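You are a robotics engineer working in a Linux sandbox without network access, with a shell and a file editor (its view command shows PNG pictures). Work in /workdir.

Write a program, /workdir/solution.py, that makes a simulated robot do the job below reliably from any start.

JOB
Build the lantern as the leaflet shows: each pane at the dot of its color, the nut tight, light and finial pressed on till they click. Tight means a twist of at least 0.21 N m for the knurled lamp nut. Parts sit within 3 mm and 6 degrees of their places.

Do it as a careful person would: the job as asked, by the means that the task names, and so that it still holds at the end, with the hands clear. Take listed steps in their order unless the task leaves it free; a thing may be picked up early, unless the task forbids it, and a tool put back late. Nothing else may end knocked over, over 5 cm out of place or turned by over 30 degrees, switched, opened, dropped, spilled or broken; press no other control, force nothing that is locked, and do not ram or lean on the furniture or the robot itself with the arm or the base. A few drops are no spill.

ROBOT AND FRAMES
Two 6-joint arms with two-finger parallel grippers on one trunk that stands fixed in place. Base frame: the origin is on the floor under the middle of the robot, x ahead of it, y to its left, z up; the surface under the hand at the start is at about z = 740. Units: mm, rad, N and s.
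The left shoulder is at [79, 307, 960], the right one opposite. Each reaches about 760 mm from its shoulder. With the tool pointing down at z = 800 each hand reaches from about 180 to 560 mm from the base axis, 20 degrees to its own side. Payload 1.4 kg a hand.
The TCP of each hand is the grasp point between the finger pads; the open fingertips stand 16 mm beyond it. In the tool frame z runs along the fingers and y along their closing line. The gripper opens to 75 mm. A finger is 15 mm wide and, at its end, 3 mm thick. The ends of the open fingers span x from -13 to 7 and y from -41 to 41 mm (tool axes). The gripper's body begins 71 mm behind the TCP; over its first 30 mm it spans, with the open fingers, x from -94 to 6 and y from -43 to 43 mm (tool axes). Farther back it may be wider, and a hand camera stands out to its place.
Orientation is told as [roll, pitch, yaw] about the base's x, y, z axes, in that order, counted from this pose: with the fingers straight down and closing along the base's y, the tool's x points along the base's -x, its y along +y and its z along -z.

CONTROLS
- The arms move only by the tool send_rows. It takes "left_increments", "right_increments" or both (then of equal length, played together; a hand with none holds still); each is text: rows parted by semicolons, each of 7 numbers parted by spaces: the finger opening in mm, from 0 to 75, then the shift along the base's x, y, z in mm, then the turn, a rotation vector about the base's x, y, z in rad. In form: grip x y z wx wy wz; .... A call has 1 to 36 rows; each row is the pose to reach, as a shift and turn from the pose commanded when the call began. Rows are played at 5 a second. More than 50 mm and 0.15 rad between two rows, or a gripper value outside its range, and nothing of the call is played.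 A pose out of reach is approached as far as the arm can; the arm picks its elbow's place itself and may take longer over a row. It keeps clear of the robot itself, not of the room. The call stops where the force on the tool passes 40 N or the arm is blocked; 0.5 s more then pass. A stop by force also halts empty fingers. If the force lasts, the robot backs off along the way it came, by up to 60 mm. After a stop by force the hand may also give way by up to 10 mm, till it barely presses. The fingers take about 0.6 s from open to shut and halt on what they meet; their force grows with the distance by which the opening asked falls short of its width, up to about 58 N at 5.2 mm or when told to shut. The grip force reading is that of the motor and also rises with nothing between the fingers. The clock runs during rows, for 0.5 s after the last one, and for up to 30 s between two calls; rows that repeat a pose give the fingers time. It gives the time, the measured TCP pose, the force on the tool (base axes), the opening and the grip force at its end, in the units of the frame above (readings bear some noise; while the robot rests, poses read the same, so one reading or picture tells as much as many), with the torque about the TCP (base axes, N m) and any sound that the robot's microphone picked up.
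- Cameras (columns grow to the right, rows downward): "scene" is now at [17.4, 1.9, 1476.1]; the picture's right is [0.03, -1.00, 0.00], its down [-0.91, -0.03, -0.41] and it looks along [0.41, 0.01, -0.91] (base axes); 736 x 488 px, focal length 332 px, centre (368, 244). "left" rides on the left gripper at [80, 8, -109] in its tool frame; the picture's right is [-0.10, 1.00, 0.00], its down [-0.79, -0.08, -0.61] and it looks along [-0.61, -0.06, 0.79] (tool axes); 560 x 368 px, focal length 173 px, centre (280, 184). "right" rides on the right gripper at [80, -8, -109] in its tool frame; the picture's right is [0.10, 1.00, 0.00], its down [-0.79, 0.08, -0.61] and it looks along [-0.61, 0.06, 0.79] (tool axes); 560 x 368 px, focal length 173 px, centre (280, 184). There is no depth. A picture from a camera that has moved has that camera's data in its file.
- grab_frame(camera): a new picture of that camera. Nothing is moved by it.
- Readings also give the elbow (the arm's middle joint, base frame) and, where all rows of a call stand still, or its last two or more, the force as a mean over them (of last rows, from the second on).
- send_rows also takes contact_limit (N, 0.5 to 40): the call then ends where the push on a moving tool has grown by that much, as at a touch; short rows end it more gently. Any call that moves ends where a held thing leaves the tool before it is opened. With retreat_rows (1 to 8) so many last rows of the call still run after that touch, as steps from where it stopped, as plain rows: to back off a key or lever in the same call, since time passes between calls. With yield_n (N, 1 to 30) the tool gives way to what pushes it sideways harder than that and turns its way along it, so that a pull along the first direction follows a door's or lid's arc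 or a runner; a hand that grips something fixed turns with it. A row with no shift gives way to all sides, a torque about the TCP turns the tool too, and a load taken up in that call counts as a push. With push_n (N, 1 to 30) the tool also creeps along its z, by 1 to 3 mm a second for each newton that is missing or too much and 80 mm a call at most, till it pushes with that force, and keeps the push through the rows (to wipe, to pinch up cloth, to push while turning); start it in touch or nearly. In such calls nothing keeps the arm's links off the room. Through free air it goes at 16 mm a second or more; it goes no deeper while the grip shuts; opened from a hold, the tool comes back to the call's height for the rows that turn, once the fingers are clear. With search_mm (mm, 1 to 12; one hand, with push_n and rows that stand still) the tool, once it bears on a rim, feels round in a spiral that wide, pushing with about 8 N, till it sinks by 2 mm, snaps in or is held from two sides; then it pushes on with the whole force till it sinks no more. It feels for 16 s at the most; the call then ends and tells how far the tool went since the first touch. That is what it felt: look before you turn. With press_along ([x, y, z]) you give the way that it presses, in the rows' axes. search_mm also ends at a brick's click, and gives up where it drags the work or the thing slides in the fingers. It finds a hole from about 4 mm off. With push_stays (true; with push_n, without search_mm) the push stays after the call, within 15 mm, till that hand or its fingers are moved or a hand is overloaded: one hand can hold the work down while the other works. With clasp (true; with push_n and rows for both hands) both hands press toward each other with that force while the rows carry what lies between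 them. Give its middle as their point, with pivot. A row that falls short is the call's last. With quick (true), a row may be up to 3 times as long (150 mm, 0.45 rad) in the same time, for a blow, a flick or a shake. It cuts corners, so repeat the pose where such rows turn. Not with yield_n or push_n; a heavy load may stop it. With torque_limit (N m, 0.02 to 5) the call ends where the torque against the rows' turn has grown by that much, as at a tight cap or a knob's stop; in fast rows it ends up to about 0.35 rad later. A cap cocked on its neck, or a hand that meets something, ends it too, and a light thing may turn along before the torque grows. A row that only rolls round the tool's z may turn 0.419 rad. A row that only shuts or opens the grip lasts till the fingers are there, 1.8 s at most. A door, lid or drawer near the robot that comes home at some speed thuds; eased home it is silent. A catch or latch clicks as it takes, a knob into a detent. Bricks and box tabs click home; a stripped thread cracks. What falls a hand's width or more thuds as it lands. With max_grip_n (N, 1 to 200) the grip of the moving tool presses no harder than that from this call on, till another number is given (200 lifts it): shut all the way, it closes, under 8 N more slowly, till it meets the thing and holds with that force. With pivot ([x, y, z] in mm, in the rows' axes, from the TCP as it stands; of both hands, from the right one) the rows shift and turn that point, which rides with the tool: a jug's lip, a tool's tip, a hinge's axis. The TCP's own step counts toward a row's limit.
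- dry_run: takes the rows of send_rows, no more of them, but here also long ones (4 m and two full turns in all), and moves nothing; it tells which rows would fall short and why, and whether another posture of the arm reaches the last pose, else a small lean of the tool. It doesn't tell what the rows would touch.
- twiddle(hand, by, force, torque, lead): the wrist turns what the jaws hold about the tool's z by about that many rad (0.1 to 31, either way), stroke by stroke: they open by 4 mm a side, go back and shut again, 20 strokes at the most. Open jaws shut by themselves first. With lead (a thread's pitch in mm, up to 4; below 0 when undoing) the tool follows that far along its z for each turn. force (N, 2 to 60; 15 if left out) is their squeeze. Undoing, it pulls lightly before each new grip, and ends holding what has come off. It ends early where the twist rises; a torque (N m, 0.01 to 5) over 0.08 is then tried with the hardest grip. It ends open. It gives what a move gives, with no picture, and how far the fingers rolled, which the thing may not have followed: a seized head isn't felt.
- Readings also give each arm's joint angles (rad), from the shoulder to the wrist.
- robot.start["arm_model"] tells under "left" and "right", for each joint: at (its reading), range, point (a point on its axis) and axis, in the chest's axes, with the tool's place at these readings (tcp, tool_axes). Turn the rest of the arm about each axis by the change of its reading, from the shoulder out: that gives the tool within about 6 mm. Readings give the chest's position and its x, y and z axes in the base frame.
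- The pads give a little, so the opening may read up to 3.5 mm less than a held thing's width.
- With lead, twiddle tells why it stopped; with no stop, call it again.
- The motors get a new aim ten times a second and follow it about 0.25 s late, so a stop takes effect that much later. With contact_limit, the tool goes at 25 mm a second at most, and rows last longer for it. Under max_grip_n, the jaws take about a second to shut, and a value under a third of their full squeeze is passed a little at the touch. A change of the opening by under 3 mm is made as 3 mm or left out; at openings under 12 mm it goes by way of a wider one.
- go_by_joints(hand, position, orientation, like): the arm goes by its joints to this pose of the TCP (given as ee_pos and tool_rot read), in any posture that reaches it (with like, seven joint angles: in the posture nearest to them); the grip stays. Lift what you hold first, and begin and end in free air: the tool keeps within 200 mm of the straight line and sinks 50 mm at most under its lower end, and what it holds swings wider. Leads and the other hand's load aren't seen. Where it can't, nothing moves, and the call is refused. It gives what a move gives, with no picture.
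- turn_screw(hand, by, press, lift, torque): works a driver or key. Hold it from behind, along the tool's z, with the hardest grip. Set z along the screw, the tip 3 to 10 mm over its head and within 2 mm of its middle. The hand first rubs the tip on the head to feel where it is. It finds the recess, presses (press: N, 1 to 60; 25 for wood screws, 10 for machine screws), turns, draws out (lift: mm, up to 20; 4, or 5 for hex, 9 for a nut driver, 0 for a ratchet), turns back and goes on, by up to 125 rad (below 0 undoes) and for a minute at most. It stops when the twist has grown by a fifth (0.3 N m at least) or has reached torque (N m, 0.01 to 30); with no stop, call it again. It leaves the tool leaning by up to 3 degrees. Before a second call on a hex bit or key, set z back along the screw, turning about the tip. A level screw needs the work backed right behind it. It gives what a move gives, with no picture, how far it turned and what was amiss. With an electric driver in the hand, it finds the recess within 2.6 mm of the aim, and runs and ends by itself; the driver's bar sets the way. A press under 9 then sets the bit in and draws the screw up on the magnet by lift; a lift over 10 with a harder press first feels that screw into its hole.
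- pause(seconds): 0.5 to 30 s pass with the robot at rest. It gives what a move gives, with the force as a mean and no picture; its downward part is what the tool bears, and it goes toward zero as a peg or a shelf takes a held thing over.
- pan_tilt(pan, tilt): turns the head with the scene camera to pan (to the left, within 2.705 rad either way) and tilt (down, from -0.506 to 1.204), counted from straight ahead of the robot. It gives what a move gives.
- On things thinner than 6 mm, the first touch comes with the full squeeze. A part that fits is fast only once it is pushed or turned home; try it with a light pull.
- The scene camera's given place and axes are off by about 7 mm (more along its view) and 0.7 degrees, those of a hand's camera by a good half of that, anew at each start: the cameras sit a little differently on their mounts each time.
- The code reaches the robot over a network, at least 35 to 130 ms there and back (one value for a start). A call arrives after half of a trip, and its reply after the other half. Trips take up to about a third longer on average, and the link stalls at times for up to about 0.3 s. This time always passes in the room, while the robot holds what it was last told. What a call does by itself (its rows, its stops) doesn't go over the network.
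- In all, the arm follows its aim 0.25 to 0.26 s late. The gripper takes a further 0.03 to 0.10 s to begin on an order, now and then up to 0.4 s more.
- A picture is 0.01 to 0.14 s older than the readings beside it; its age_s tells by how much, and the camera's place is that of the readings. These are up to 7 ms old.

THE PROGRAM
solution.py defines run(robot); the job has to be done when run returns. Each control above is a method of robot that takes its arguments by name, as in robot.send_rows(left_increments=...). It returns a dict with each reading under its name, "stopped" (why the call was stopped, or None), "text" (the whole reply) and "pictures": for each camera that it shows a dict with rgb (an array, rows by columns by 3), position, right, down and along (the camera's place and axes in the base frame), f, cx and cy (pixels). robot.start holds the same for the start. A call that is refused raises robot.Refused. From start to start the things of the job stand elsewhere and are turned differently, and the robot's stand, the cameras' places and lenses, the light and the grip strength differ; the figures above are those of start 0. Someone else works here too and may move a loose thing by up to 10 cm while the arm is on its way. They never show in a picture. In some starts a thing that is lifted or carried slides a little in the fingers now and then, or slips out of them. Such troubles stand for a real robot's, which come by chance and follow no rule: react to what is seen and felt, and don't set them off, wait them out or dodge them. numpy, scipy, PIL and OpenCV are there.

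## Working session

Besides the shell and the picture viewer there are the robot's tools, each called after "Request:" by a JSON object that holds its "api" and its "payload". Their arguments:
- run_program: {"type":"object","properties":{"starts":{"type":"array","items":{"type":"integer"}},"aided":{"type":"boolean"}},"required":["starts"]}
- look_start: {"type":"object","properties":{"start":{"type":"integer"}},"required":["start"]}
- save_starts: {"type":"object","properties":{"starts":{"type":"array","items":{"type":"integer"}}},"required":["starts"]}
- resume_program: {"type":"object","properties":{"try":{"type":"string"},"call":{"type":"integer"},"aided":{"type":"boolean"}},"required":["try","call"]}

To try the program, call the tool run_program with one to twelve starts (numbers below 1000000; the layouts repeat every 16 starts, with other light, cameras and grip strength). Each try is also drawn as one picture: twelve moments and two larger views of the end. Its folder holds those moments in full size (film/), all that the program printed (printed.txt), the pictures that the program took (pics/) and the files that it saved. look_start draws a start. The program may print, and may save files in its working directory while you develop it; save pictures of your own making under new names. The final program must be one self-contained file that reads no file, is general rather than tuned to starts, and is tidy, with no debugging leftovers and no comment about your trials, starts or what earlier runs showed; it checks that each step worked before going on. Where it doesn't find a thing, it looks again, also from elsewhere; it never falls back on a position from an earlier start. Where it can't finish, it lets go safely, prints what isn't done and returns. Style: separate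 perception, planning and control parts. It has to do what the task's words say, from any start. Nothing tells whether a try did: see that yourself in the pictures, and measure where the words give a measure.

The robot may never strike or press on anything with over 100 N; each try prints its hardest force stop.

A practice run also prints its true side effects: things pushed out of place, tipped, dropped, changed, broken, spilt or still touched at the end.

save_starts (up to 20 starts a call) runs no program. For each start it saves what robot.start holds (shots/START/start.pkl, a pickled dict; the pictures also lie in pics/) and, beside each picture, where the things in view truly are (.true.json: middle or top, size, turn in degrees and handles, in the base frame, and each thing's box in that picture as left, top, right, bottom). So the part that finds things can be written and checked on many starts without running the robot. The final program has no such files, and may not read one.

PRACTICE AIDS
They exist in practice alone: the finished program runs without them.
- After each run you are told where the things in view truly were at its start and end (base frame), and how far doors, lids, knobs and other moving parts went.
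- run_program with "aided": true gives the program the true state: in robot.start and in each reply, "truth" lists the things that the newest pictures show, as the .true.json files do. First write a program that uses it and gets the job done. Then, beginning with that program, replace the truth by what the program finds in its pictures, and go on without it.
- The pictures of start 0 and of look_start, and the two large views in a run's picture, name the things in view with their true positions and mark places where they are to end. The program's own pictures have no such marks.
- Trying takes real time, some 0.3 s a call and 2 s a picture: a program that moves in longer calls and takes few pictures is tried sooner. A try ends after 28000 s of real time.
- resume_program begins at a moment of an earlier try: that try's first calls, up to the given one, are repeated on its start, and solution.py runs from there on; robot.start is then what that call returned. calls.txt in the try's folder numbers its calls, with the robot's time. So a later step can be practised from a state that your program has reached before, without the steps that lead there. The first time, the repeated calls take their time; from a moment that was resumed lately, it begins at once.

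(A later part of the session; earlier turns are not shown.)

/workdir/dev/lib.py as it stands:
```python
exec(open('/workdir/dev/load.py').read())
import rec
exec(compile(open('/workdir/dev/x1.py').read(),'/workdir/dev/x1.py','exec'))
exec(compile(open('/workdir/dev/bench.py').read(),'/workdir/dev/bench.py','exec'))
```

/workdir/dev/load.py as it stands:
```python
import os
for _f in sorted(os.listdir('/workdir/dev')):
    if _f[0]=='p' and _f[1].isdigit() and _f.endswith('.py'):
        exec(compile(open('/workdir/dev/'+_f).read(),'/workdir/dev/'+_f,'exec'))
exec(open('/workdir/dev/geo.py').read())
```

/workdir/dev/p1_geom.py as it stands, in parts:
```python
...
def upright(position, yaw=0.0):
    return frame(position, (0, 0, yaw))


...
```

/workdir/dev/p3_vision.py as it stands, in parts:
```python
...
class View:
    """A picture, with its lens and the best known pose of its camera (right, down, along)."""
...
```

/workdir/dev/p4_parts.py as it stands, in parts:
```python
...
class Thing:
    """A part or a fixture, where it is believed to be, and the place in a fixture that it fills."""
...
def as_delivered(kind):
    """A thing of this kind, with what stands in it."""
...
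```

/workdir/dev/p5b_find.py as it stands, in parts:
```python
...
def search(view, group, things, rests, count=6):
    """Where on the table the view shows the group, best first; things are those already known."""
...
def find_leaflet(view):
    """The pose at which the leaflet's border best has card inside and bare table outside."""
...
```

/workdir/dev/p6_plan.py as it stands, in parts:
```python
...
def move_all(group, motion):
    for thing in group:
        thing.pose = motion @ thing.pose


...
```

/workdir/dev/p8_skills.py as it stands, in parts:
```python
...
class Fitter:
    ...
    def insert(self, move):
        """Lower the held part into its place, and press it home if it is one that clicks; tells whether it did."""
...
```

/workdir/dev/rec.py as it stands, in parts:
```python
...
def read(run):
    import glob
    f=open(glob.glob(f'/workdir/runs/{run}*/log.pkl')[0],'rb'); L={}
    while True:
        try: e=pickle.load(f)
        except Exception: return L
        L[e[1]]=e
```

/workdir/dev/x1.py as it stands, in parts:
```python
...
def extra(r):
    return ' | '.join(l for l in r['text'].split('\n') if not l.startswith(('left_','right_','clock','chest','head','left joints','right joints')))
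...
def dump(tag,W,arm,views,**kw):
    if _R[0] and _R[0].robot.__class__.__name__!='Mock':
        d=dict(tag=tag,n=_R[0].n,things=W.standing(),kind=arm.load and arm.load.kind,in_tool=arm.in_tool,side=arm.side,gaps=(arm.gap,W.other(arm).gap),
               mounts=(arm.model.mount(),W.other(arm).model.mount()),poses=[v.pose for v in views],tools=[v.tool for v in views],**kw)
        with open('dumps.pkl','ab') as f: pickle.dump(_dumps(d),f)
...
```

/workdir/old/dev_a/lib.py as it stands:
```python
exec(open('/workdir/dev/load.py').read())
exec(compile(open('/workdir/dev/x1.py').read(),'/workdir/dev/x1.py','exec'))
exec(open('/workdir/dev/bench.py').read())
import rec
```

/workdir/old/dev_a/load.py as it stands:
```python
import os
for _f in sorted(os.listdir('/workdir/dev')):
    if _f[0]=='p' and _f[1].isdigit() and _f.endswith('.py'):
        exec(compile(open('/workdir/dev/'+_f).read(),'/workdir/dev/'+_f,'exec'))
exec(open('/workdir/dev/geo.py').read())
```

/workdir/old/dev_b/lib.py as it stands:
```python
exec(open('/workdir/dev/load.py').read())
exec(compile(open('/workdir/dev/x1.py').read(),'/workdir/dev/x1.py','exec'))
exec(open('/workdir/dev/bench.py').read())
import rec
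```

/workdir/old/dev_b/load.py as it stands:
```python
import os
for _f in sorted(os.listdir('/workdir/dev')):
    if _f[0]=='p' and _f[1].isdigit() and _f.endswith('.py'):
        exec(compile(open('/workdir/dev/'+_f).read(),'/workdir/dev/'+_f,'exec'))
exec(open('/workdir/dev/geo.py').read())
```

```bash
cd /workdir/dev; cat p8_skills.py; cat bench.py
```

```text
# =============================================================================
# Control, part 2: moving both arms, and looking about.
# =============================================================================

class Mover:
    """Takes the arms from one free pose to another."""

    SPEED = 235.0

    def __init__(self, link, world):
        self.link, self.world = link, world

    def try_go(self, goals, grips=None, landing=None):
        """Move one or both arms to their goals, at the same time where they can; tells whether there was a way."""
        grips = {arm: (grips or {}).get(arm, arm.grip) for arm in goals}
        gaps = {arm: arm.gap if arm.load else max(arm.gap, grips[arm]) for arm in goals}
        routes = plan_routes(self.world, goals, gaps)
        if routes is None:
            return False
        rows = {arm: arm.rows(legs, self.SPEED, arm is landing) for arm, legs in routes.items()}
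        if len(rows) == 2:
            second = list(rows)[1]
            delay = least_delay(*(arm_balls(arm, rows[arm], gaps[arm], arm.carried) for arm in rows))
            rows[second] = np.vstack([second.still(delay), rows[second]])
        note('  go', [(arm.name, len(routes[arm]), len(rows[arm])) for arm in rows])
        for arm in rows:
            arm.drift = np.eye(4)
        self.link.play({arm: arm.track(rows[arm], grips[arm]) for arm in rows})
        return True

    def go(self, arm, tool, grip=None, work=None, spots=()):
        """Move an arm; tells whether the other one has gone to one of the spots meanwhile.

        work are the poses that the arm will need next: it lands, and the other arm makes room for them.
        """
        other, landing = self.world.other(arm), None if work is None else arm
        grips = {} if grip is None else {arm: grip}
        for spot in itertools.islice(spots, 3):
            if self.try_go({arm: tool} if np.allclose(spot, other.pose) else {other: spot, arm: tool}, grips, landing):
                return True
        needs = arm_balls(arm, arm.model.joints(np.array([tool] if work is None else work))[0], Hand.OPEN, arm.carried)
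        in_the_way = distances_between(needs, arm_balls(other, other.angles, other.gap, other.carried)).min() < 20
        if in_the_way or not self.try_go({arm: tool}, grips, landing):
            if not self.try_go({other: rest_pose(other), arm: tool}, grips, landing):
                raise Trouble(f"there is no free way for the {arm.name} arm")
        return False

    def rest(self):
        """Take both arms out of the head camera's way."""
        away = [arm for arm in self.world.arms if length((arm.pose - rest_pose(arm))[:3, 3]) > 30]
        if away and not self.try_go({arm: rest_pose(arm) for arm in away}):
            raise Trouble("there is no free way to the rest poses")


class Scout:
    """Finds out where things are."""

    FOUND = {"pane rack": 0.2}
    SHOWS = 0.35

    def __init__(self, link, world, mover):
        self.link, self.world, self.mover = link, world, mover
        self.head_error = np.eye(4)
        self.views = []

    def survey(self):
        """Find the kit, and calibrate both arms on its base."""
        world = self.world
        for arm in world.arms:
            fit = fit_mount(View(self.link.readings["pictures"][arm.name]), arm.side, arm.gap)
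            arm.model.set_mount(fit.values, fit.covariance)
            note('mount', arm.name, fit.quality(), fit.values[:3])
        self.link.play({arm: arm.track(arm.rows([arm.model.joints(column(arm.pose, 40))[0]], 120)) for arm in world.arms})
        groups = {kind: as_delivered(kind) for kind in LOOKS if kind not in ("post", "pane")}
        world.places += [thing.place for group in groups.values() for thing in group[1:]]
        base = groups["base"][0]
        self.find_base(base)
        world.things.append(Thing("leaflet", find_leaflet(self.views[0])))
        missing = [group for group in list(groups.values())[1:] if not self.identify(self.views[0], group, 1)]
        close = [view for arm in world.arms for view in self.calibrate(arm, base)]
        for group in missing:
            self.look_for(group, rests=1)
        self.match_panes(base, close[::3])
        return base

    def overview(self, pan=0.0):
        self.mover.rest()
        self.link.call("pan_tilt", pan=pan, tilt=1.15)
        view = self.link.picture("scene")
        view.pose = self.head_error @ view.pose
        return view

    def find_base(self, base):
        """Find the base with the head camera, and by its size put that camera's height right."""
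        for pan in (0.0, 0.5, -0.5):
            view = self.overview(pan)
            if self.identify(view, [base], 1):
                motion, _ = locate([view], [base], [], 2.0, spread=(4, 4, 15, 0.01, 0.01, 0.03))
                self.head_error = frame(-UP * ((motion @ base.pose)[2, 3] - base.pose[2, 3]))
                view.pose, base.pose = self.head_error @ view.pose, levelled(motion, base.pose) @ base.pose
                return self.keep(view)
        raise Trouble("the base is nowhere to be seen")

    def keep(self, view):
        self.views.append(view)
        seen = shows(view, SPOTS, self.world.standing())
        self.world.bare[seen] |= view.sample(view.colours.bare.astype(np.float32), view.project(SPOTS[seen])) > 0.5

    def calibrate(self, arm, base):
        """Look at the base in several postures, to learn where the arm truly is; gives the views."""
        views = []
        for _ in range(3):
            for tools in calibration_spots(arm, base):
                if len(tools) and self.world.room(arm, arm.model.joints(tools[0])[0], Hand.OPEN, others=World.NOBODY) > 20:
                    self.mover.go(arm, tools[0])
                    view = arm.picture()
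                    seen, quality = sight(view, base, self.world.standing(), (9 if len(views) < 2 else 4) * DEG)
                    miss = length((view.pose @ seen - base.pose)[:3, 3])
                    note('cal', arm.name, quality, difference(view.pose @ seen, base.pose))
                    if quality > 0.45 and miss < (70 if len(views) < 2 else 25):
                        arm.model.learn(view.angles, seen, base.pose)
                        view.pose = base.pose @ inverse(seen)
                        views.append(view)
            if len(views) >= 7:
                return views
            self.look_again(base)
        raise Trouble(f"the {arm.name} camera does not see the base well enough")

    def match_panes(self, base, views):
        """Note for each pane the dot of its colour."""
        world = self.world
        panes, dots = world.of_kind("pane"), dot_hues(views, base, world.standing())
        group, views = world.group(panes[0]), []
        for attempt in range(4):
            view = self.look_at(panes[2 + attempt].middle + UP * 50) if attempt else self.views[0]
            if view and set_right(view, group, world.standing())[1] > 0.25:
                views.append(view)
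                order, lead = match_hues(pane_hues(views, panes, world.standing()), dots)
                note('hues', pane_hues(views, panes, world.standing()) / DEG, dots / DEG, order, lead)
                if lead > 0.06:
                    break
        if not views:
            raise Trouble("the colours of the panes cannot be seen")
        for pane, dot in zip(panes, order):
            pane.dot = dot

    def look_at(self, point):
        """A close picture of a point by the nearer free hand, or None."""
        for arm in sorted(self.world.arms, key=lambda arm: length(point - arm.model.linkage.root)):
            for tool in itertools.islice(look_spots(self.world, arm, point), 0 if arm.load else 3):
                if self.mover.try_go({arm: tool}) or self.mover.try_go({self.world.other(arm): rest_pose(self.world.other(arm)), arm: tool}):
                    return arm.picture()
        return None

    def identify(self, view, group, rests=None):
        """Search one view for a group of things on the table, and note where it is; tells whether it was found."""
        world, thing = self.world, group[0]
        finds = search(view, group, world.standing(group), LOOKS[thing.kind][1][:rests])
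        note('search', thing.kind, [round(find.score, 2) for find in finds[:4]], finds[0].pose[:3, 3] if finds else '')
        if not finds or finds[0].score < self.FOUND.get(thing.kind, 0.3):
            return False
        move_all(group, finds[0].pose @ inverse(thing.pose))
        world.things += [member for member in group if member not in world.things]
        thing.place, thing.seated = None, False
        thing.sure = thing.kind not in ("finial", "post") or view.focal < 250
        return True

    def find_in_place(self, view, thing):
        """Check whether a part that got lost has dropped into a place near by."""
        world = self.world
        for place in world.places:
            if place.kind == thing.kind and world.is_free(place) and length((place.pose - thing.pose)[:2, 3]) < 30:
                landmarks, others = world.group(place.carrier), world.standing([thing])
                if set_right(view, landmarks, others)[1] > self.SHOWS:
                    pose, quality = fit_seated([view], Thing(thing.kind, place.pose), others, place.entry + 2)
                    note('in place?', quality, (pose - place.pose)[:3, 3])
                    if quality > 0.45:
                        thing.pose, thing.place, thing.sure = pose, place, True
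                        thing.seated = pose[2, 3] - place.pose[2, 3] < 2
                        return True
        return False

    def look_again(self, thing):
        """Find a part or a fixture that is not where it was believed to be."""
        thing.place, self.views = None, []
        self.look_for(self.world.group(thing), thing.middle)

    def look_for(self, group, near=None, rests=None):
        """Search the table for a group of things, first where it is likeliest."""
        world, thing = self.world, group[0]
        chance = np.ones(len(SPOTS)) if near is None else 0.003 + np.exp(-((SPOTS - near)[:, :2] ** 2).sum(axis=1) / 90 ** 2)
        chance *= world.clearance(SPOTS + UP * 5, group) > 5
        neighbours, taken = cdist(SPOTS, SPOTS) < 110, len(self.views)
        for index in range(taken + 14):
            if index >= taken:
                point = SPOTS[np.argmax((neighbours @ chance) * (chance > 0.1 * chance.max()) + chance)]
                from_head = near is not None and index == (0 if thing.shape.radius > 70 else 2)
                view = self.overview() if from_head else self.look_at(point)
                chance[np.linalg.norm(SPOTS - point, axis=1) < 50] *= 1.0 if from_head else 0.1
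                if view is None:
                    continue
                self.keep(view)
            view = self.views[min(index, len(self.views) - 1)]
            if near is not None and self.find_in_place(view, thing) or self.identify(view, group, rests):
                if thing.sure or near is None:
                    return
                chance = 0.003 + np.exp(-((SPOTS - thing.middle)[:, :2] ** 2).sum(axis=1) / 40 ** 2)
                continue
            seen = shows(view, SPOTS, world.standing(group))
            colour = grown(view.colours.maps[LOOKS[thing.kind][0]] * view.colours.table, 4)
            chance[seen] *= 0.02 + view.sample(colour, view.project(SPOTS[seen])) * 0.7
        raise Trouble(f"the {thing.kind} is nowhere to be seen")


# =============================================================================
# Control, part 3: fitting parts. While one hand works, the other one's camera watches from the side.
# =============================================================================

class Fitter:
    """Picks parts, sets them in their places, and screws the nut home."""

    SHOWS = 0.3
    PRESS = 26.0
    SNUG, TIGHT = 0.15, 0.3

    def __init__(self, link, world, mover):
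        self.link, self.world, self.mover = link, world, mover
        self.watched = False

    @staticmethod
    def lose(thing):
        thing.sure = False
        raise Trouble(f"the {thing.kind} is not where it was")

    def aim(self, arm, thing, radius):
        """Look at a thing from the hand above it, and put its pose and the arm's drift right."""
        view, things, group = arm.picture(), self.world.standing(), self.world.group(thing)
        view.pose = arm.drift @ view.pose
        round_one = len(group) == 1 and lean_of(thing.pose) < 0.3 and HANDLING[thing.kind].turns > 6
        turn = 0.0 if round_one else min(0.4 * radius / group[0].shape.radius, 0.25)
        dump('aim', self.world, arm, [view], thing=thing, radius=radius)
        motion, fit = locate([view], group, things, radius, turn, (3, 3, 2, 0.004, 0.004, 0.08))
        note('aim', thing.kind, fit.quality(), fit.counts, difference(motion @ thing.pose, thing.pose))
        if fit.quality() < self.SHOWS:
            self.lose(group[0])
        level = levelled(motion, group[0].pose)
        move_all(group, level)
        arm.drift, view.pose = level @ inverse(motion) @ arm.drift, level @ inverse(motion) @ view.pose
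        if len(group) > 1:
            motion, fit = locate([view], [thing], things, 2.0, spread=(1, 1, 0.5, 0.015, 0.015, 0.03))
            note('  own', fit.quality(), fit.counts, difference(motion @ thing.pose, thing.pose))
            if fit.quality() < 0.7 * self.SHOWS:
                self.lose(thing)
            thing.pose = motion @ thing.pose

    def pick(self, move):
        arm, thing, grip = move.arm, move.thing, move.grip
        lift = lift_for(thing)
        self.mover.go(arm, shifted(move.tool, UP * HOVER), opening(grip), column(move.tool, lift, 50))
        grasp = inverse(thing.pose) @ move.tool
        for radius, height in ((14.0, 9.0), (4.0, 0.0)):
            self.aim(arm, thing, radius)
            arm.come_down(shifted(inverse(arm.drift) @ thing.pose @ grasp, UP * height))
        miss = apply(inverse(arm.drift @ arm.pose) @ thing.pose @ grasp, Hand.PINCH) - Hand.PINCH
        arm.send(arm.still(2), 0, max_grip_n=HANDLING[thing.kind].squeeze)
        note('shut', miss, brief(arm))
        if not max(1.2, grip.width - 5) < arm.gap < grip.width + 3:
            arm.rise(HOVER, opening(grip))
            self.lose(thing)
        arm.load, arm.width, arm.in_tool = thing, arm.gap, shifted(inverse(grip.pose), miss * (1, 0, 1))
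        thing.place, thing.seated = None, False
        arm.rise(lift)

    def put(self, move):
        """Carry the held part to its place, set it in and let go."""
        arm, thing, place, other = move.arm, move.thing, move.place, self.world.other(move.arm)
        tool = place.pose @ move.spin @ inverse(arm.in_tool)
        spots = watch_spots(self.world, arm, tool, place) if place.carrier else ()
        self.watched = self.mover.go(arm, shifted(tool, UP * (place.entry + 15)), None, column(tool, place.entry + 25, 50), spots)
        if place.carrier:
            self.watched = self.watched or any(self.mover.try_go({other: spot}) for spot in itertools.islice(spots, 6))
            clicked = self.insert(move)
        else:
            arm.sink(25)
        arm.load = None
        thing.pose = place.pose @ move.spin
        thing.place, thing.sure = (place, True) if place.carrier else (None, False)
        arm.rise(HOVER, arm.gap + 16)
        if place.carrier:
            self.check_seat(arm, thing, clicked)

    def pictures(self, arm):
        views = [arm.picture()]
        if self.watched:
            views.append(self.world.other(arm).picture())
            views[1].blockers.append((Hand.shape(arm.side, round(arm.gap)), inverse(views[1].pose) @ views[0].tool, 2.0))
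        return views

    def measure(self, move, slide=2.5):
        """See how the held part stands to its fixture, and put both and the arm's drift right."""
        arm, landmarks, views = move.arm, self.world.group(move.place.carrier), self.pictures(move.arm)
        dump('measure', self.world, arm, views, landmarks=landmarks, slide=slide)
        for slide in (slide, 14.0):
            seen = fit_load(views, move.thing.kind, arm.in_tool, arm.model.mount(), landmarks, self.world.standing(), slide)
            note('  measure', seen.part, seen.marks, 'slid', difference(seen.slid @ landmarks[0].pose, landmarks[0].pose)[[0, 1, 5]],
                 'dG', difference(seen.in_tool, arm.in_tool), 'drift', difference(seen.tool, views[0].tool)[:3])
            if seen.marks < 0.8 * self.SHOWS:
                self.lose(landmarks[0])
            if seen.part > self.SHOWS:
                move_all(landmarks, levelled(seen.slid, landmarks[0].pose))
                arm.in_tool, arm.drift = seen.in_tool, seen.tool @ inverse(views[0].tool)
                return
        raise Trouble(f"the {move.thing.kind} has shifted in the hand")

    @staticmethod
    def offset(move):
        """How far the held part's tip is from where it is to end."""
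        return apply(move.arm.load_pose, move.place.tip) - apply(move.place.pose, move.place.tip)

    def align(self, move, height, tries=4):
        """Bring the held part to that height above its place, till its tip is seen to be over it."""
        arm, tolerance = move.arm, HANDLING[move.thing.kind].tolerance
        for attempt in range(tries):
            goal = shifted(move.place.pose @ move.spin, UP * height)
            arm.settle(inverse(arm.drift) @ goal @ inverse(arm.in_tool), apply(arm.in_tool, move.place.tip), 0.8 * tolerance)
            self.measure(move)
            miss = self.offset(move) - UP * height
            note('align', miss, difference(arm.load_pose, goal)[3:] / DEG)
            if length(miss[:2]) < tolerance * (1 + attempt / tries) and abs(miss[2]) < 2:
                break

    def insert(self, move):
        """Lower the held part into its place, and press it home if it is one that clicks; tells whether it did."""
        arm, place, snap = move.arm, move.place, HANDLING[move.thing.kind].snap
        enough = min(place.gates[-1] - 3, snap + 8)
        gate = place.entry
        self.measure(move, 6.0)
        for attempt in range(5):
            self.align(move, gate + 3.5)
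            for feel in (False, True):
                if feel:
                    arm.send(arm.still(3), search_mm=3, **arm.pushing(5))
                    note('felt', self.offset(move), brief(arm))
                arm.sink(self.offset(move)[2] + (-snap if snap else 2))
                note('sank', self.offset(move), brief(arm))
                if self.offset(move)[2] > enough:
                    self.measure(move)
                height = self.offset(move)[2]
                if height <= enough:
                    return snap > 0 and arm.press(height + 5, self.PRESS)
                gate = min((gate for gate in place.gates if gate > height - 3), default=place.entry)
                note('blocked', self.offset(move), gate)
                if height < gate - 3 or (move.thing.kind == "roof" and gate == place.gates[-1]):
                    break
            arm.rise(gate + 8 - height, speed=50)
        raise Trouble(f"the {move.thing.kind} does not go in")

    def check_seat(self, arm, thing, clicked):
        """See whether a part that was let go sits in its place."""
        things, landmarks = self.world.standing(), self.world.group(thing)
        landmarks.remove(thing)
        views = self.pictures(arm)
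        dump('seat', self.world, arm, views, thing=thing, landmarks=landmarks)
        views = [view for view in views if set_right(view, landmarks, things)[1] > 0.8 * self.SHOWS]
        if not views:
            self.lose(landmarks[0])
        pose, quality = fit_seated(views, thing, things)
        note('seat', thing.kind, clicked, len(views), quality, difference(pose, thing.pose))
        thing.seated = clicked or (quality > 0.7 * self.SHOWS and pose[2, 3] - thing.pose[2, 3] < 2)
        if not thing.seated:
            thing.pose = pose
            if quality <= 0.7 * self.SHOWS:
                self.lose(thing)
            raise Trouble(f"the {thing.kind} is not home")

    def screw_home(self, nut):
        """Turn the nut down its thread stroke by stroke, and tighten it."""
        arm, grip, (low, high) = plan_strokes(self.world, nut)
        note('strokes', arm.name, low / DEG, high / DEG)
        landmarks, start = self.world.group(nut), high - 0.2

        def arc(first, last, step, lift=0.0):
            angles = np.linspace(first, last, math.ceil(abs(last - first) / step) + 1)[1:]
            tools = np.array([upright(nut.pose[:3, 3] + UP * lift, angle) @ grip.pose for angle in angles])
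            return inverse(arm.drift) @ tools

        def swing(first, bias):
            """With open fingers, go a little past the start of the stroke and come forward to it."""
            tools = np.concatenate([arc(first, high, 0.36, 3.0), arc(high, high + 1e-6, 1, 3.0), arc(high, start, 0.07)])
            tools[:, :3, 3] += np.linspace(0, 1, len(tools))[:, None].clip(0, 0.5) * 2 * bias
            rows = arm.model.joints(tools)[0]
            arm.send(np.vstack([arm.still(1), rows, rows[-1]]), 48, quick=True)

        def miss():
            view = arm.picture()
            view.pose = arm.drift @ view.pose
            dump('screw', self.world, arm, [view], landmarks=landmarks)
            motion, quality = set_right(view, landmarks, self.world.standing())
            if quality < self.SHOWS:
                self.lose(landmarks[0])
            arm.drift = motion @ arm.drift
            nut.pose = shifted(nut.pose, UP * 0.5 * (fit_seated([view], nut, self.world.standing(), 1.1)[0] - nut.pose)[2, 3])
            error = apply(arc(high, start, 1)[-1], Hand.PINCH) - apply(arm.pose, Hand.PINCH)
            note('  swung', quality, error, 'nut', nut.pose[2, 3] - BASE_TOP, 'drift', difference(arm.drift @ arm.pose, arm.pose))
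            return error

        arm.drift = np.eye(4)
        sweep = arc(low - 0.1, high, 0.4)
        self.mover.go(arm, shifted(arc(high, start, 1)[-1], UP * HOVER), 48, np.concatenate([sweep, frame(UP * HOVER) @ sweep]))
        miss()
        arm.come_down(shifted(arc(high, start, 1)[-1], UP * 3))
        bias, reached, snug, turned = np.zeros(3), start, False, 0.0
        while turned < 2 * math.pi * ((THREAD_START - NUT_SEAT) / PITCH + 4):
            for attempt in range(4):
                swing(start if attempt else reached, bias * (attempt == 0))
                error = miss()
                bias += 0.8 * error * (attempt == 0 and turned > 0)
                if length(error[:2]) < 2 and abs(error[2]) < 1.3:
                    break
            before, tool = arm.reading("ft_torque")[2], arm.pose
            rows = arm.model.joints(arc(start, low, 0.06 if snug else 0.14))[0]
            if snug:
                rows = rows[:32]
            stopped = arm.send(np.vstack([arm.still(1), rows]), 0, max_grip_n=58, **arm.pushing(8 if snug else 3),
                               torque_limit=self.TIGHT if snug else self.SNUG)
            reached = start + wrap(difference(arm.pose, tool)[5] + 2) - 2
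            turned += start - reached
            note('stroke', stopped, (start - reached) / DEG, turned / DEG, before, brief(arm))
            if arm.gap < grip.width - 5:
                self.lose(nut)
            if stopped and snug and nut.pose[2, 3] < BASE_TOP + NUT_SEAT + 1.5:
                return arm.rise(HOVER, 48)
            nut.pose[2, 3] = max(BASE_TOP + NUT_SEAT, nut.pose[2, 3] - PITCH * (start - reached) / (2 * math.pi))
            snug = stopped or (snug and nut.pose[2, 3] < BASE_TOP + NUT_SEAT + 0.5)
        arm.rise(HOVER, 48)
        raise Trouble("the nut does not come tight")
"""offline replay of measurements"""
def cases(run,tag='measure'):
    L=rec.read(run)
    for d in map(_loads,loads(rundir(run)+'/dumps.pkl')):
        if d['tag']!=tag: continue
        k=len(d['poses']); d['pics']=[list(L[d['n']-k+1+i][3]['pictures'].values())[0] for i in range(k)]; d['run']=run
        yield d
def scene(d):
    vs=[View(p) for p in d['pics']]
    for v,P,T,g,M,s in zip(vs,d['poses'],d['tools'],d['gaps'],d['mounts'],(d['side'],-d['side'])):
        v.pose=P.copy(); v.tool=T; v.blockers=[(Hand.shape(s,round(g)),inverse(M),1.5)]
    if len(vs)>1: vs[1].blockers.append((Hand.shape(d['side'],round(d['gaps'][0])),inverse(vs[1].pose)@vs[0].tool,2.0))
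    return vs
def overlay(v,group,things,sc=2,half=None,centre=None,label=None):
    im=cv2.resize(v.rgb[:,:,::-1].clip(0,255).astype(np.uint8),None,fx=sc,fy=sc,interpolation=cv2.INTER_CUBIC)
    for i,t in enumerate(group):
        for p in v.project(Outline(v,[t],things).points): cv2.circle(im,tuple(int(round(x)) for x in (p+0.5)*sc-0.5),1,(255,0,255) if i else (255,255,0),-1)
    if half:
        h=np.broadcast_to(half,2); c=np.clip(v.project(group[0].middle if centre is None else centre),h,v.size-h).astype(int); im=im[(c[1]-h[1])*sc:(c[1]+h[1])*sc,(c[0]-h[0])*sc:(c[0]+h[0])*sc].copy()
    im=im[::-1,::-1].copy() if v.focal<250 else im
    if label: cv2.putText(im,str(label),(3,14),0,0.5,(0,255,255),1)
    return im
```

```bash
cd /workdir; cat tmp/d1.py tmp/d6.py; ls shots shots/0 shots/0/pics; python -c "
import json
d=json.load(open('shots/0/pics/000_scene.true.json')); print(json.dumps(d)[:1800])
import pickle
s=pickle.load(open('shots/0/start.pkl','rb')); print(s.keys()); print(s['text'])
"; ls runs; cat solution.py
```

```text
import sys; sys.path.insert(0,'/workdir/dev')
from lib import *
ims=[]
for s in map(int,sys.argv[1:]):
    d=pickle.load(open(f'shots/{s}/start.pkl','rb')); v=View(d['pictures']['scene']); t0=time.process_time()
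    things=[Thing('stand',np.eye(4))]; out=[]
    for kind in ('base','roof','post rack','pane rack','leaflet','light','tube','bead','cap','nut','finial'):
        g=as_delivered(kind); t1=time.process_time(); F=search(v,g,things,LOOKS[kind][1][:1])
        if not F: out.append(kind+' none'); continue
        nxt=[f.score for f in F if length((f.pose-F[0].pose)[:3,3])>25]
        out.append('%s %.2f/%.2f'%(kind,F[0].score,max(nxt or [0])))
        if F[0].score>0.2:
            for t in g: t.pose=F[0].pose@t.pose
            things+=g
    print(s,'; '.join(out),'%.1fs'%(time.process_time()-t0))
    ims.append(overlay(v,things[1:],things,2)[0:820,240:1320])
sheet('m',[cv2.resize(i,None,fx=.7,fy=.7,interpolation=cv2.INTER_AREA) for i in ims[:4]],2)
import sys,json; sys.path.insert(0,'/workdir/dev')
from lib import *
for s in range(16):
    d=pickle.load(open(f'shots/{s}/start.pkl','rb')); v=View(d['pictures']['scene']); things=[Thing('stand',np.eye(4))]; G={}
    for kind in ('base','pane rack'):
        g=G[kind]=as_delivered(kind); F=search(v,g,things,LOOKS[kind][1]); move_all(g,F[0].pose); things+=g
    dots=dot_hues([v],G['base'][0],things); q=set_right(v,G['pane rack'],things)[1]; P=G['pane rack'][1:]; h=pane_hues([v],P,things); o,lead=match_hues(h,dots)
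    tr=[t for t in json.load(open(f'shots/{s}/pics/000_scene.true.json'))['things'] if 'pane' in t['name']]
    nm=[min(tr,key=lambda t:length(np.array(t['centre'])-p.middle))['name'].split()[0] for p in P]; k=np.argsort(nm)
    print(s,'%.2f'%q,(h[k]/DEG).round(),(dots[o[k]]/DEG).round(),'%.3f'%lead)
print(sorted(nm))
shots:
0
1
10
11
12
13
14
15
2
3
4
5
6
7
8
9

shots/0:
pics
start.pkl

shots/0/pics:
000_left.json
000_left.png
000_left.true.json
000_right.json
000_right.png
000_right.true.json
000_scene.json
000_scene.png
000_scene.true.json
{"time_s": 0.0, "things": [{"name": "diffuser tube", "centre": [516.0, -374.0, 770.0], "size": [38.0, 38.0, 60.0], "yaw": 14.0, "tilt": 0, "foot_top_z": [740.0, 800.0]}, {"name": "lantern post", "centre": [415.0, 251.0, 807.0], "size": [19.0, 22.0, 120.0], "yaw": -75.0, "tilt": 0, "foot_top_z": [747.0, 867.0], "box": [260, 190, 280, 219]}, {"name": "lantern post", "centre": [427.0, 204.0, 807.0], "size": [19.0, 22.0, 120.0], "yaw": -75.0, "tilt": 0, "foot_top_z": [747.0, 867.0], "box": [282, 187, 299, 216]}, {"name": "lantern post", "centre": [439.0, 158.0, 807.0], "size": [19.0, 22.0, 120.0], "yaw": -75.0, "tilt": 0, "foot_top_z": [747.0, 867.0], "box": [303, 183, 318, 212]}, {"name": "lantern post", "centre": [461.0, 263.0, 807.0], "size": [19.0, 22.0, 120.0], "yaw": -75.0, "tilt": 0, "foot_top_z": [747.0, 867.0], "box": [259, 173, 278, 203]}, {"name": "lantern post", "centre": [473.0, 217.0, 807.0], "size": [19.0, 22.0, 120.0], "yaw": -75.0, "tilt": 0, "foot_top_z": [747.0, 867.0], "box": [280, 170, 296, 199]}, {"name": "lantern post", "centre": [486.0, 170.0, 807.0], "size": [19.0, 22.0, 120.0], "yaw": -75.0, "tilt": 0, "foot_top_z": [747.0, 867.0], "box": [300, 166, 315, 194]}, {"name": "red resin pane", "centre": [437.0, -234.0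, 793.0], "size": [57.0, 4.0, 95.0], "yaw": 12.0, "tilt": 0, "foot_top_z": [746.0, 841.0], "box": [466, 187, 483, 224]}, {"name": "orange resin pane", "centre": [416.0, -134.0, 793.0], "size": [57.0, 4.0, 95.0], "yaw": 12.0, "tilt": 0, "foot_top_z": [746.0, 841.0], "box": [426, 193, 439, 230]}, {"name": "yellow resin pane", "centre": [452.0, -300.0, 793.0], "size": [57.0, 4.0, 95.0], "yaw": 12.0, "tilt": 0, "foot_top_z": [746.0, 841.0], "box": [497, 183, 512, 219]}, {"name": "green resin pane", "centre": [430.0, -200.0, 793.0], "size": [57.0
dict_keys(['stopped', 'text', 'clock', 'left_ee_pos', 'left_tool_rot', 'left_wrist_force', 'left_ft_torque', 'left_finger_gap', 'left_grip_force', 'left_joint angles', 'left_elbow', 'right_ee_pos', 'right_tool_rot', 'right_wrist_force', 'right_ft_torque', 'right_finger_gap', 'right_grip_force', 'right_joint angles', 'right_elbow', 'chest position', 'chest axes', 'head pan, tilt', 'pictures', 'arm_model'])
clock: 0.0
left_ee_pos: [289.6, 411.3, 987.7]
left_tool_rot: [0.004, 0.012, 0.01]
left_wrist_force: [0.6, -0.5, 0.2]
left_ft_torque: [0.0, 0.03, 0.0]
left_finger_gap: 75.0
left_grip_force: 0.0
left_joint angles: [-0.384, 0.098, 0.0, 1.695, 1.358, 1.578, -0.374]
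left_elbow: [101.9, 316.9, 1222.9]
right_ee_pos: [309.9, -245.4, 963.7]
right_tool_rot: [0.007, -0.004, 0.005]
right_wrist_force: [-0.6, -1.2, -0.1]
right_ft_torque: [0.02, 0.0, 0.0]
right_finger_gap: 75.0
right_grip_force: 0.0
right_joint angles: [0.182, 0.098, 0.0, 1.785, 1.251, 1.564, 0.175]
right_elbow: [104.9, -292.0, 1223.1]
chest position: [0.2, 0.2, 960.1]
chest axes: [[1.0, 0.0, 0.0], [0.0, 1.0, 0.0], [0.0, 0.0, 1.0]]
head pan, tilt: [0.031, 1.143]
002_start5
003_start3
003_start5
004_start0
004_start1
004_start14
004_start3
004_start5
004_start8
005_start0
006_start0
007_start0
008_start0
009_start0
010_start0
011_start0
012_start0
013_start0
014_start0
015_start0
016_start0
017_start0
018_start0
019_start0
020_start0
021_start0
022_start0
023_start0
024_start0
025_start0
026_start0
027_start0
import sys; sys.path.insert(0,'/workdir/dev')
from lib import *
def run(robot):
    robot=begin(robot); link,A,B,W,d=back(robot,'/workdir/runs/025_start0/ck817.pkl'); C=Crew(W)
    arm=A['left']; nut=arm.load; place=d['place']; G=arm.in_tool.copy()
    S=dict(axis=apply(arm.pose@G,(0,0,0)),T0=arm.pose); lo,hi=-85*DEG,85*DEG
    def at_(p): return turned_about(S['T0'],S['axis'],UP*p)
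    def arc(a,b): return arm.model.joints(np.array([at_(p) for p in np.linspace(a,b,20)]))[0]
    def off(): return (arm.pose@G)[:3,3]-S['axis']
    def down(): return unit(arm.model.linkage.chain(arm.angles+arm._downward())[0][:3,3]-arm.read_pose[:3,3]).round(4).tolist()
    def angle(): return difference(arm.pose,S['T0'])[5]
    at=0; stop=False
    for s in range(16):
        stop=arm.follow([arc(at,lo)],130,push_n=3,press_along=down(),torque_limit=0.15); note('turn',stop,angle()/DEG,off(),brief(arm))
        if stop: break
        arm.load=None; arm.set_grip(38); note('open',off(),brief(arm))
        arm.follow([arc(lo,hi+0.2)],130); note('back',off())
        arm.follow([arc(angle(),hi)],100); note('forth',off())
        arm.set_grip(0,max_grip_n=40); arm.load=nut; arm.in_tool=G.copy(); note('shut',off(),brief(arm)); at=hi
        if s%3==0:
            D=C.measure(arm); note('at',where(W,arm,D,place))
            sh=apply(inverse(D)@W.lantern[0].pose@place,UP*where(W,arm,D,place)[2])-S['axis']; note('axis',sh); S['axis']=S['axis']+sh; S['T0']=shifted(S['T0'],sh)
    D=C.measure(arm); note('at',where(W,arm,D,place),yaw_of(W.lantern[0].pose)/DEG)
    for k in range(8):
        a=angle(); stop=arm.send(arc(a,a-0.1)[[4,9,14,19,19,19]],push_n=8,press_along=down()); note('tighten',angle()/DEG,off(),brief(arm))
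        D=C.measure(arm); note('at',where(W,arm,D,place),yaw_of(W.lantern[0].pose)/DEG)
        if abs(arm.reading('ft_torque')[2])>0.45: break
    C.release(arm); nut.pose=W.lantern[0].pose@place; W.lantern.append(nut)
    keep(robot,A,B,W)
```

```bash
cd /workdir; cat > tmp/e0.py <<'E'
import sys; sys.path.insert(0,'/workdir/dev')
from lib import *
import collections
seen=collections.OrderedDict()
import re
for run in ('020','022','024','026','027'):
    try: L=rec.read(run)
    except Exception as e: print(run,e); continue
    for n,e in L.items():
        r=e[3]
        x=extra(r) if 'text' in r else ''
        key=re.sub(r'[-\d.]+','#',x)[:400]
        if key not in seen: seen[key]=(run,n,e[0],x[:500],r.get('stopped'),[k for k in e[2] if 'incr' not in k])
for k,v in seen.items(): print(v)
print(sorted(r.keys()))
E
python tmp/e0.py | cut -c1-700 | head -40
```

```text
('020', 0, 'start', '', None, [])
('020', 48, 'grab_frame', 'taken', None, ['camera'])
('020', 86, 'send_rows', 'heard: snap', None, [])
('027', 918, 'send_rows', 'stopped in row 8 (left hand): the torque grew by the amount asked; the commanded pose is now the measured one', 'stopped in row 8 (left hand): the torque grew by the amount asked; the commanded pose is now the measured one', ['push_n', 'press_along', 'torque_limit'])
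['chest axes', 'chest position', 'clock', 'head pan, tilt', "left joints allow a turn about the tool's z of", 'left_ee_pos', 'left_elbow', 'left_finger_gap', 'left_ft_torque', 'left_grip_force', 'left_joint angles', 'left_mean force', 'left_tool_rot', 'left_wrist_force', 'pictures', 'right_ee_pos', 'right_elbow', 'right_finger_gap', 'right_ft_torque', 'right_grip_force', 'right_joint angles', 'right_mean force', 'right_tool_rot', 'right_wrist_force', 'stopped', 'text']
```

View /workdir/shots/0/pics/000_scene.png

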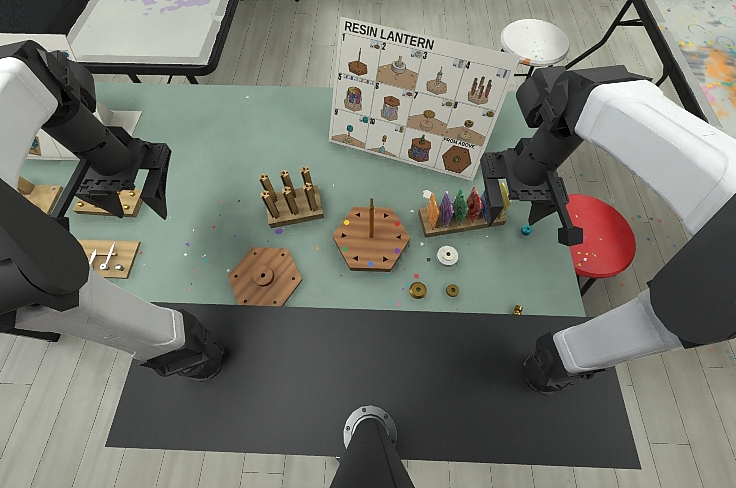

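```bash
cd /workdir; sed -n 1,200p dev/geo.py | head -30; ls runs/027_start0 runs/027_start0/film; cat runs/027_start0/printed.txt | tail -30
```

```text
"""dev helpers: shape refinement and drawing"""
import sys,pickle,time,glob
np.set_printoptions(precision=3,suppress=True,linewidth=200)
def raw_edges(sh,eye):
    s=sh.solids; sh.solids=[]
    try: return sh.edges_from(eye)
    finally: sh.solids=s
def refine_shape(make,par,free,obs,iters=5,reach=1.6,pose_sd=(5,5,5,.1,.1,.1),prior=2.0,verbose=True):
    """obs: list of [view, T_in_camera, others]; poses are refined in place"""
    par=dict(par)
    for it in range(iters):
        sh=make(**par); shp=[make(**{**par,k:par[k]+0.002}) for k in free]
        H=np.eye(len(free))/prior**2; g=np.zeros(len(free)); keep=[]; allr=[]
        for o in obs:
            v,T=o[:2]; eye=inverse(T)[:3,3]
            P,Tg=raw_edges(sh,eye); loc=apply(T,P)
            m=~sh.hides(P,eye,-0.1)&~v.blocked(loc)
            for s2,T2 in (o[2] if len(o)>2 else []):
                b=inverse(T2); m&=~s2.hides(apply(b,loc),b[:3,3],0.8)
            if m.sum()<8: keep.append(None); continue
            px=v.pixels(loc[m]); n=v.normals(loc[m],Tg[m]@T[:3,:3].T)
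            off,cl=v.find_edges(px,n,reach); w=cl/(1+(off/(0.4*reach))**2)**2/0.4**2
            Jp=np.column_stack([((v.pixels(apply(nudged(T,d),P[m]))-px)*n).sum(1)/1e-4 for d in np.eye(6)*1e-4])
            Js=[]
            for s2 in shp:
                Q=raw_edges(s2,eye)[0]
                Js.append(((v.pixels(apply(T,Q[m]))-px)*n).sum(1)/0.002 if len(Q)==len(P) else np.zeros(m.sum()))
            Js=np.column_stack(Js); Js[np.abs(Js)>50]=0
            A=np.linalg.inv(Jp.T@(Jp*w[:,None])+np.diag(1/np.array(pose_sd)**2)); Bm=Jp.T@(Js*w[:,None]); bp=Jp.T@(w*off)
            H+=Js.T@(Js*w[:,None])-Bm.T@A@Bm; g+=Js.T@(w*off)-Bm.T@A@bp; keep.append((A,Bm,bp)); allr.append(off[cl>0.5])
runs/027_start0:
calls.txt
ck946.pkl
dumps.pkl
film
film.png
log.pkl
pics
printed.txt
solution.py
trace.txt

runs/027_start0/film:
00_1236s.png
01_1236s.png
02_1302s.png
03_1302s.png
04_1302s.png
05_1372s.png
06_1372s.png
07_1445s.png
08_1445s.png
09_1445s.png
10_1510s.png
11_1510s.png
```

```bash
cd /workdir; cat > tmp/mklay.py <<'E'
import sys,json; sys.path.insert(0,'/workdir/dev')
from lib import *
OUT={}
for s in range(16):
    d=pickle.load(open(f'shots/{s}/start.pkl','rb')); v=View(d['pictures']['scene'])
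    things=[Thing('stand',np.eye(4))]; L={}; out=[]
    tr={}
    for c in ('scene','left','right'):
        for t in json.load(open(f'shots/{s}/pics/000_{c}.true.json'))['things']: tr.setdefault(t['name'],t)
    for kind in ('base','roof','post rack','pane rack','light','tube','bead','cap','nut','finial'):
        g=as_delivered(kind); F=search(v,g,things,LOOKS[kind][1][:1])
        if F and F[0].score>(0.2 if kind=='pane rack' else 0.3):
            L[kind]=F[0].pose; move_all(g,F[0].pose); things+=g
        else:
            t=[t for n,t in tr.items() if kind in n.split() or kind in n and kind!='post rack']
            if t and kind in('tube','bead','cap','roof'): L[kind]=upright((*t[0]['centre'][:2],TABLE)); out.append(kind+'(truth)')
            else: out.append(kind+' MISSING')
    L['leaflet']=find_leaflet(v); OUT[s]=L
    print(s,out,{k:P[:2,3].round().tolist() for k,P in L.items() if k in('base','light','nut','finial','cap','bead','tube')})
print(list(tr))
pickle.dump(OUT,open('tmp/layouts.pkl','wb'))
E
time python tmp/mklay.py
```

```text
0 ['tube(truth)', 'finial MISSING'] {'base': [367.0, 5.0], 'light': [323.0, -176.0], 'tube': [516.0, -374.0], 'bead': [398.0, -375.0], 'cap': [239.0, -105.0], 'nut': [240.0, -184.0]}
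1 ['tube(truth)', 'cap(truth)', 'finial MISSING'] {'base': [419.0, -35.0], 'light': [337.0, -187.0], 'tube': [473.0, -449.0], 'bead': [282.0, -56.0], 'cap': [586.0, -361.0], 'nut': [265.0, -163.0]}
2 [] {'base': [422.0, 19.0], 'light': [332.0, -167.0], 'tube': [241.0, -221.0], 'bead': [373.0, -399.0], 'cap': [597.0, 31.0], 'nut': [249.0, 26.0], 'finial': [305.0, -268.0]}
3 [] {'base': [418.0, 63.0], 'light': [405.0, -136.0], 'tube': [258.0, 75.0], 'bead': [268.0, 165.0], 'cap': [329.0, -197.0], 'nut': [273.0, -85.0], 'finial': [235.0, -303.0]}
4 ['finial MISSING'] {'base': [416.0, 114.0], 'light': [376.0, -66.0], 'tube': [600.0, 140.0], 'bead': [238.0, -187.0], 'cap': [376.0, -279.0], 'nut': [235.0, 84.0]}
5 [] {'base': [413.0, 23.0], 'light': [419.0, -134.0], 'tube': [568.0, -87.0], 'bead': [288.0, -127.0], 'cap': [279.0, -344.0], 'nut': [258.0, 7.0], 'finial': [287.0, -258.0]}
6 [] {'base': [419.0, 7.0], 'light': [318.0, -157.0], 'tube': [276.0, -397.0], 'bead': [286.0, -80.0], 'cap': [253.0, -17.0], 'nut': [245.0, -125.0], 'finial': [290.0, -252.0]}
7 [] {'base': [417.0, 9.0], 'light': [358.0, -178.0], 'tube': [281.0, -325.0], 'bead': [229.0, -21.0], 'cap': [583.0, -293.0], 'nut': [247.0, -100.0], 'finial': [275.0, -251.0]}
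8 [] {'base': [405.0, 60.0], 'light': [341.0, -112.0], 'tube': [253.0, -132.0], 'bead': [283.0, 125.0], 'cap': [619.0, -201.0], 'nut': [279.0, -16.0], 'finial': [345.0, -303.0]}
9 ['tube(truth)'] {'base': [415.0, -40.0], 'light': [271.0, -181.0], 'tube': [600.0, -141.0], 'bead': [338.0, -217.0], 'cap': [398.0, -211.0], 'nut': [247.0, -29.0], 'finial': [288.0, -422.0]}
10 ['tube(truth)', 'cap(truth)', 'nut MISSING'] {'base': [362.0, -94.0], 'light': [297.0, -234.0], 'tube': [200.0, -137.0], 'bead': [275.0, -449.0], 'cap': [188.0, -348.0], 'finial': [263.0, -375.0]}
11 ['post rack MISSING'] {'base': [463.0, 113.0], 'light': [326.0, -47.0], 'tube': [294.0, 41.0], 'bead': [300.0, 183.0], 'cap': [644.0, -118.0], 'nut': [387.0, -147.0], 'finial': [625.0, 370.0]}
12 ['base MISSING', 'post rack MISSING', 'finial MISSING'] {'light': [278.0, -207.0], 'tube': [384.0, -479.0], 'bead': [651.0, -329.0], 'cap': [342.0, -392.0], 'nut': [321.0, -325.0]}
13 ['tube(truth)'] {'base': [366.0, 103.0], 'light': [218.0, -66.0], 'tube': [556.0, -291.0], 'bead': [290.0, -163.0], 'cap': [320.0, -57.0], 'nut': [337.0, -150.0], 'finial': [274.0, -236.0]}
14 [] {'base': [414.0, 56.0], 'light': [436.0, -96.0], 'tube': [232.0, -275.0], 'bead': [242.0, 202.0], 'cap': [318.0, -371.0], 'nut': [303.0, -113.0], 'finial': [442.0, -221.0]}
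15 [] {'base': [412.0, -31.0], 'light': [386.0, -219.0], 'tube': [592.0, -248.0], 'bead': [229.0, -58.0], 'cap': [259.0, -314.0], 'nut': [320.0, -194.0], 'finial': [372.0, -282.0]}
['diffuser tube', 'lantern post', 'red resin pane', 'orange resin pane', 'yellow resin pane', 'green resin pane', 'blue resin pane', 'purple resin pane', 'lantern roof', 'roof cap', 'resin bead']
real	0m50.866s
user	0m50.714s
sys	0m0.324s
```

```bash
cd /workdir; python -c "
import cv2,numpy as np
a=[cv2.imread(f'shots/{s}/pics/000_scene.png') for s in (11,12,1,4)]
cv2.imwrite('tmp/m.png',np.vstack([np.hstack(a[:2]),np.hstack(a[2:])]))"
```

```text
(no output)
```

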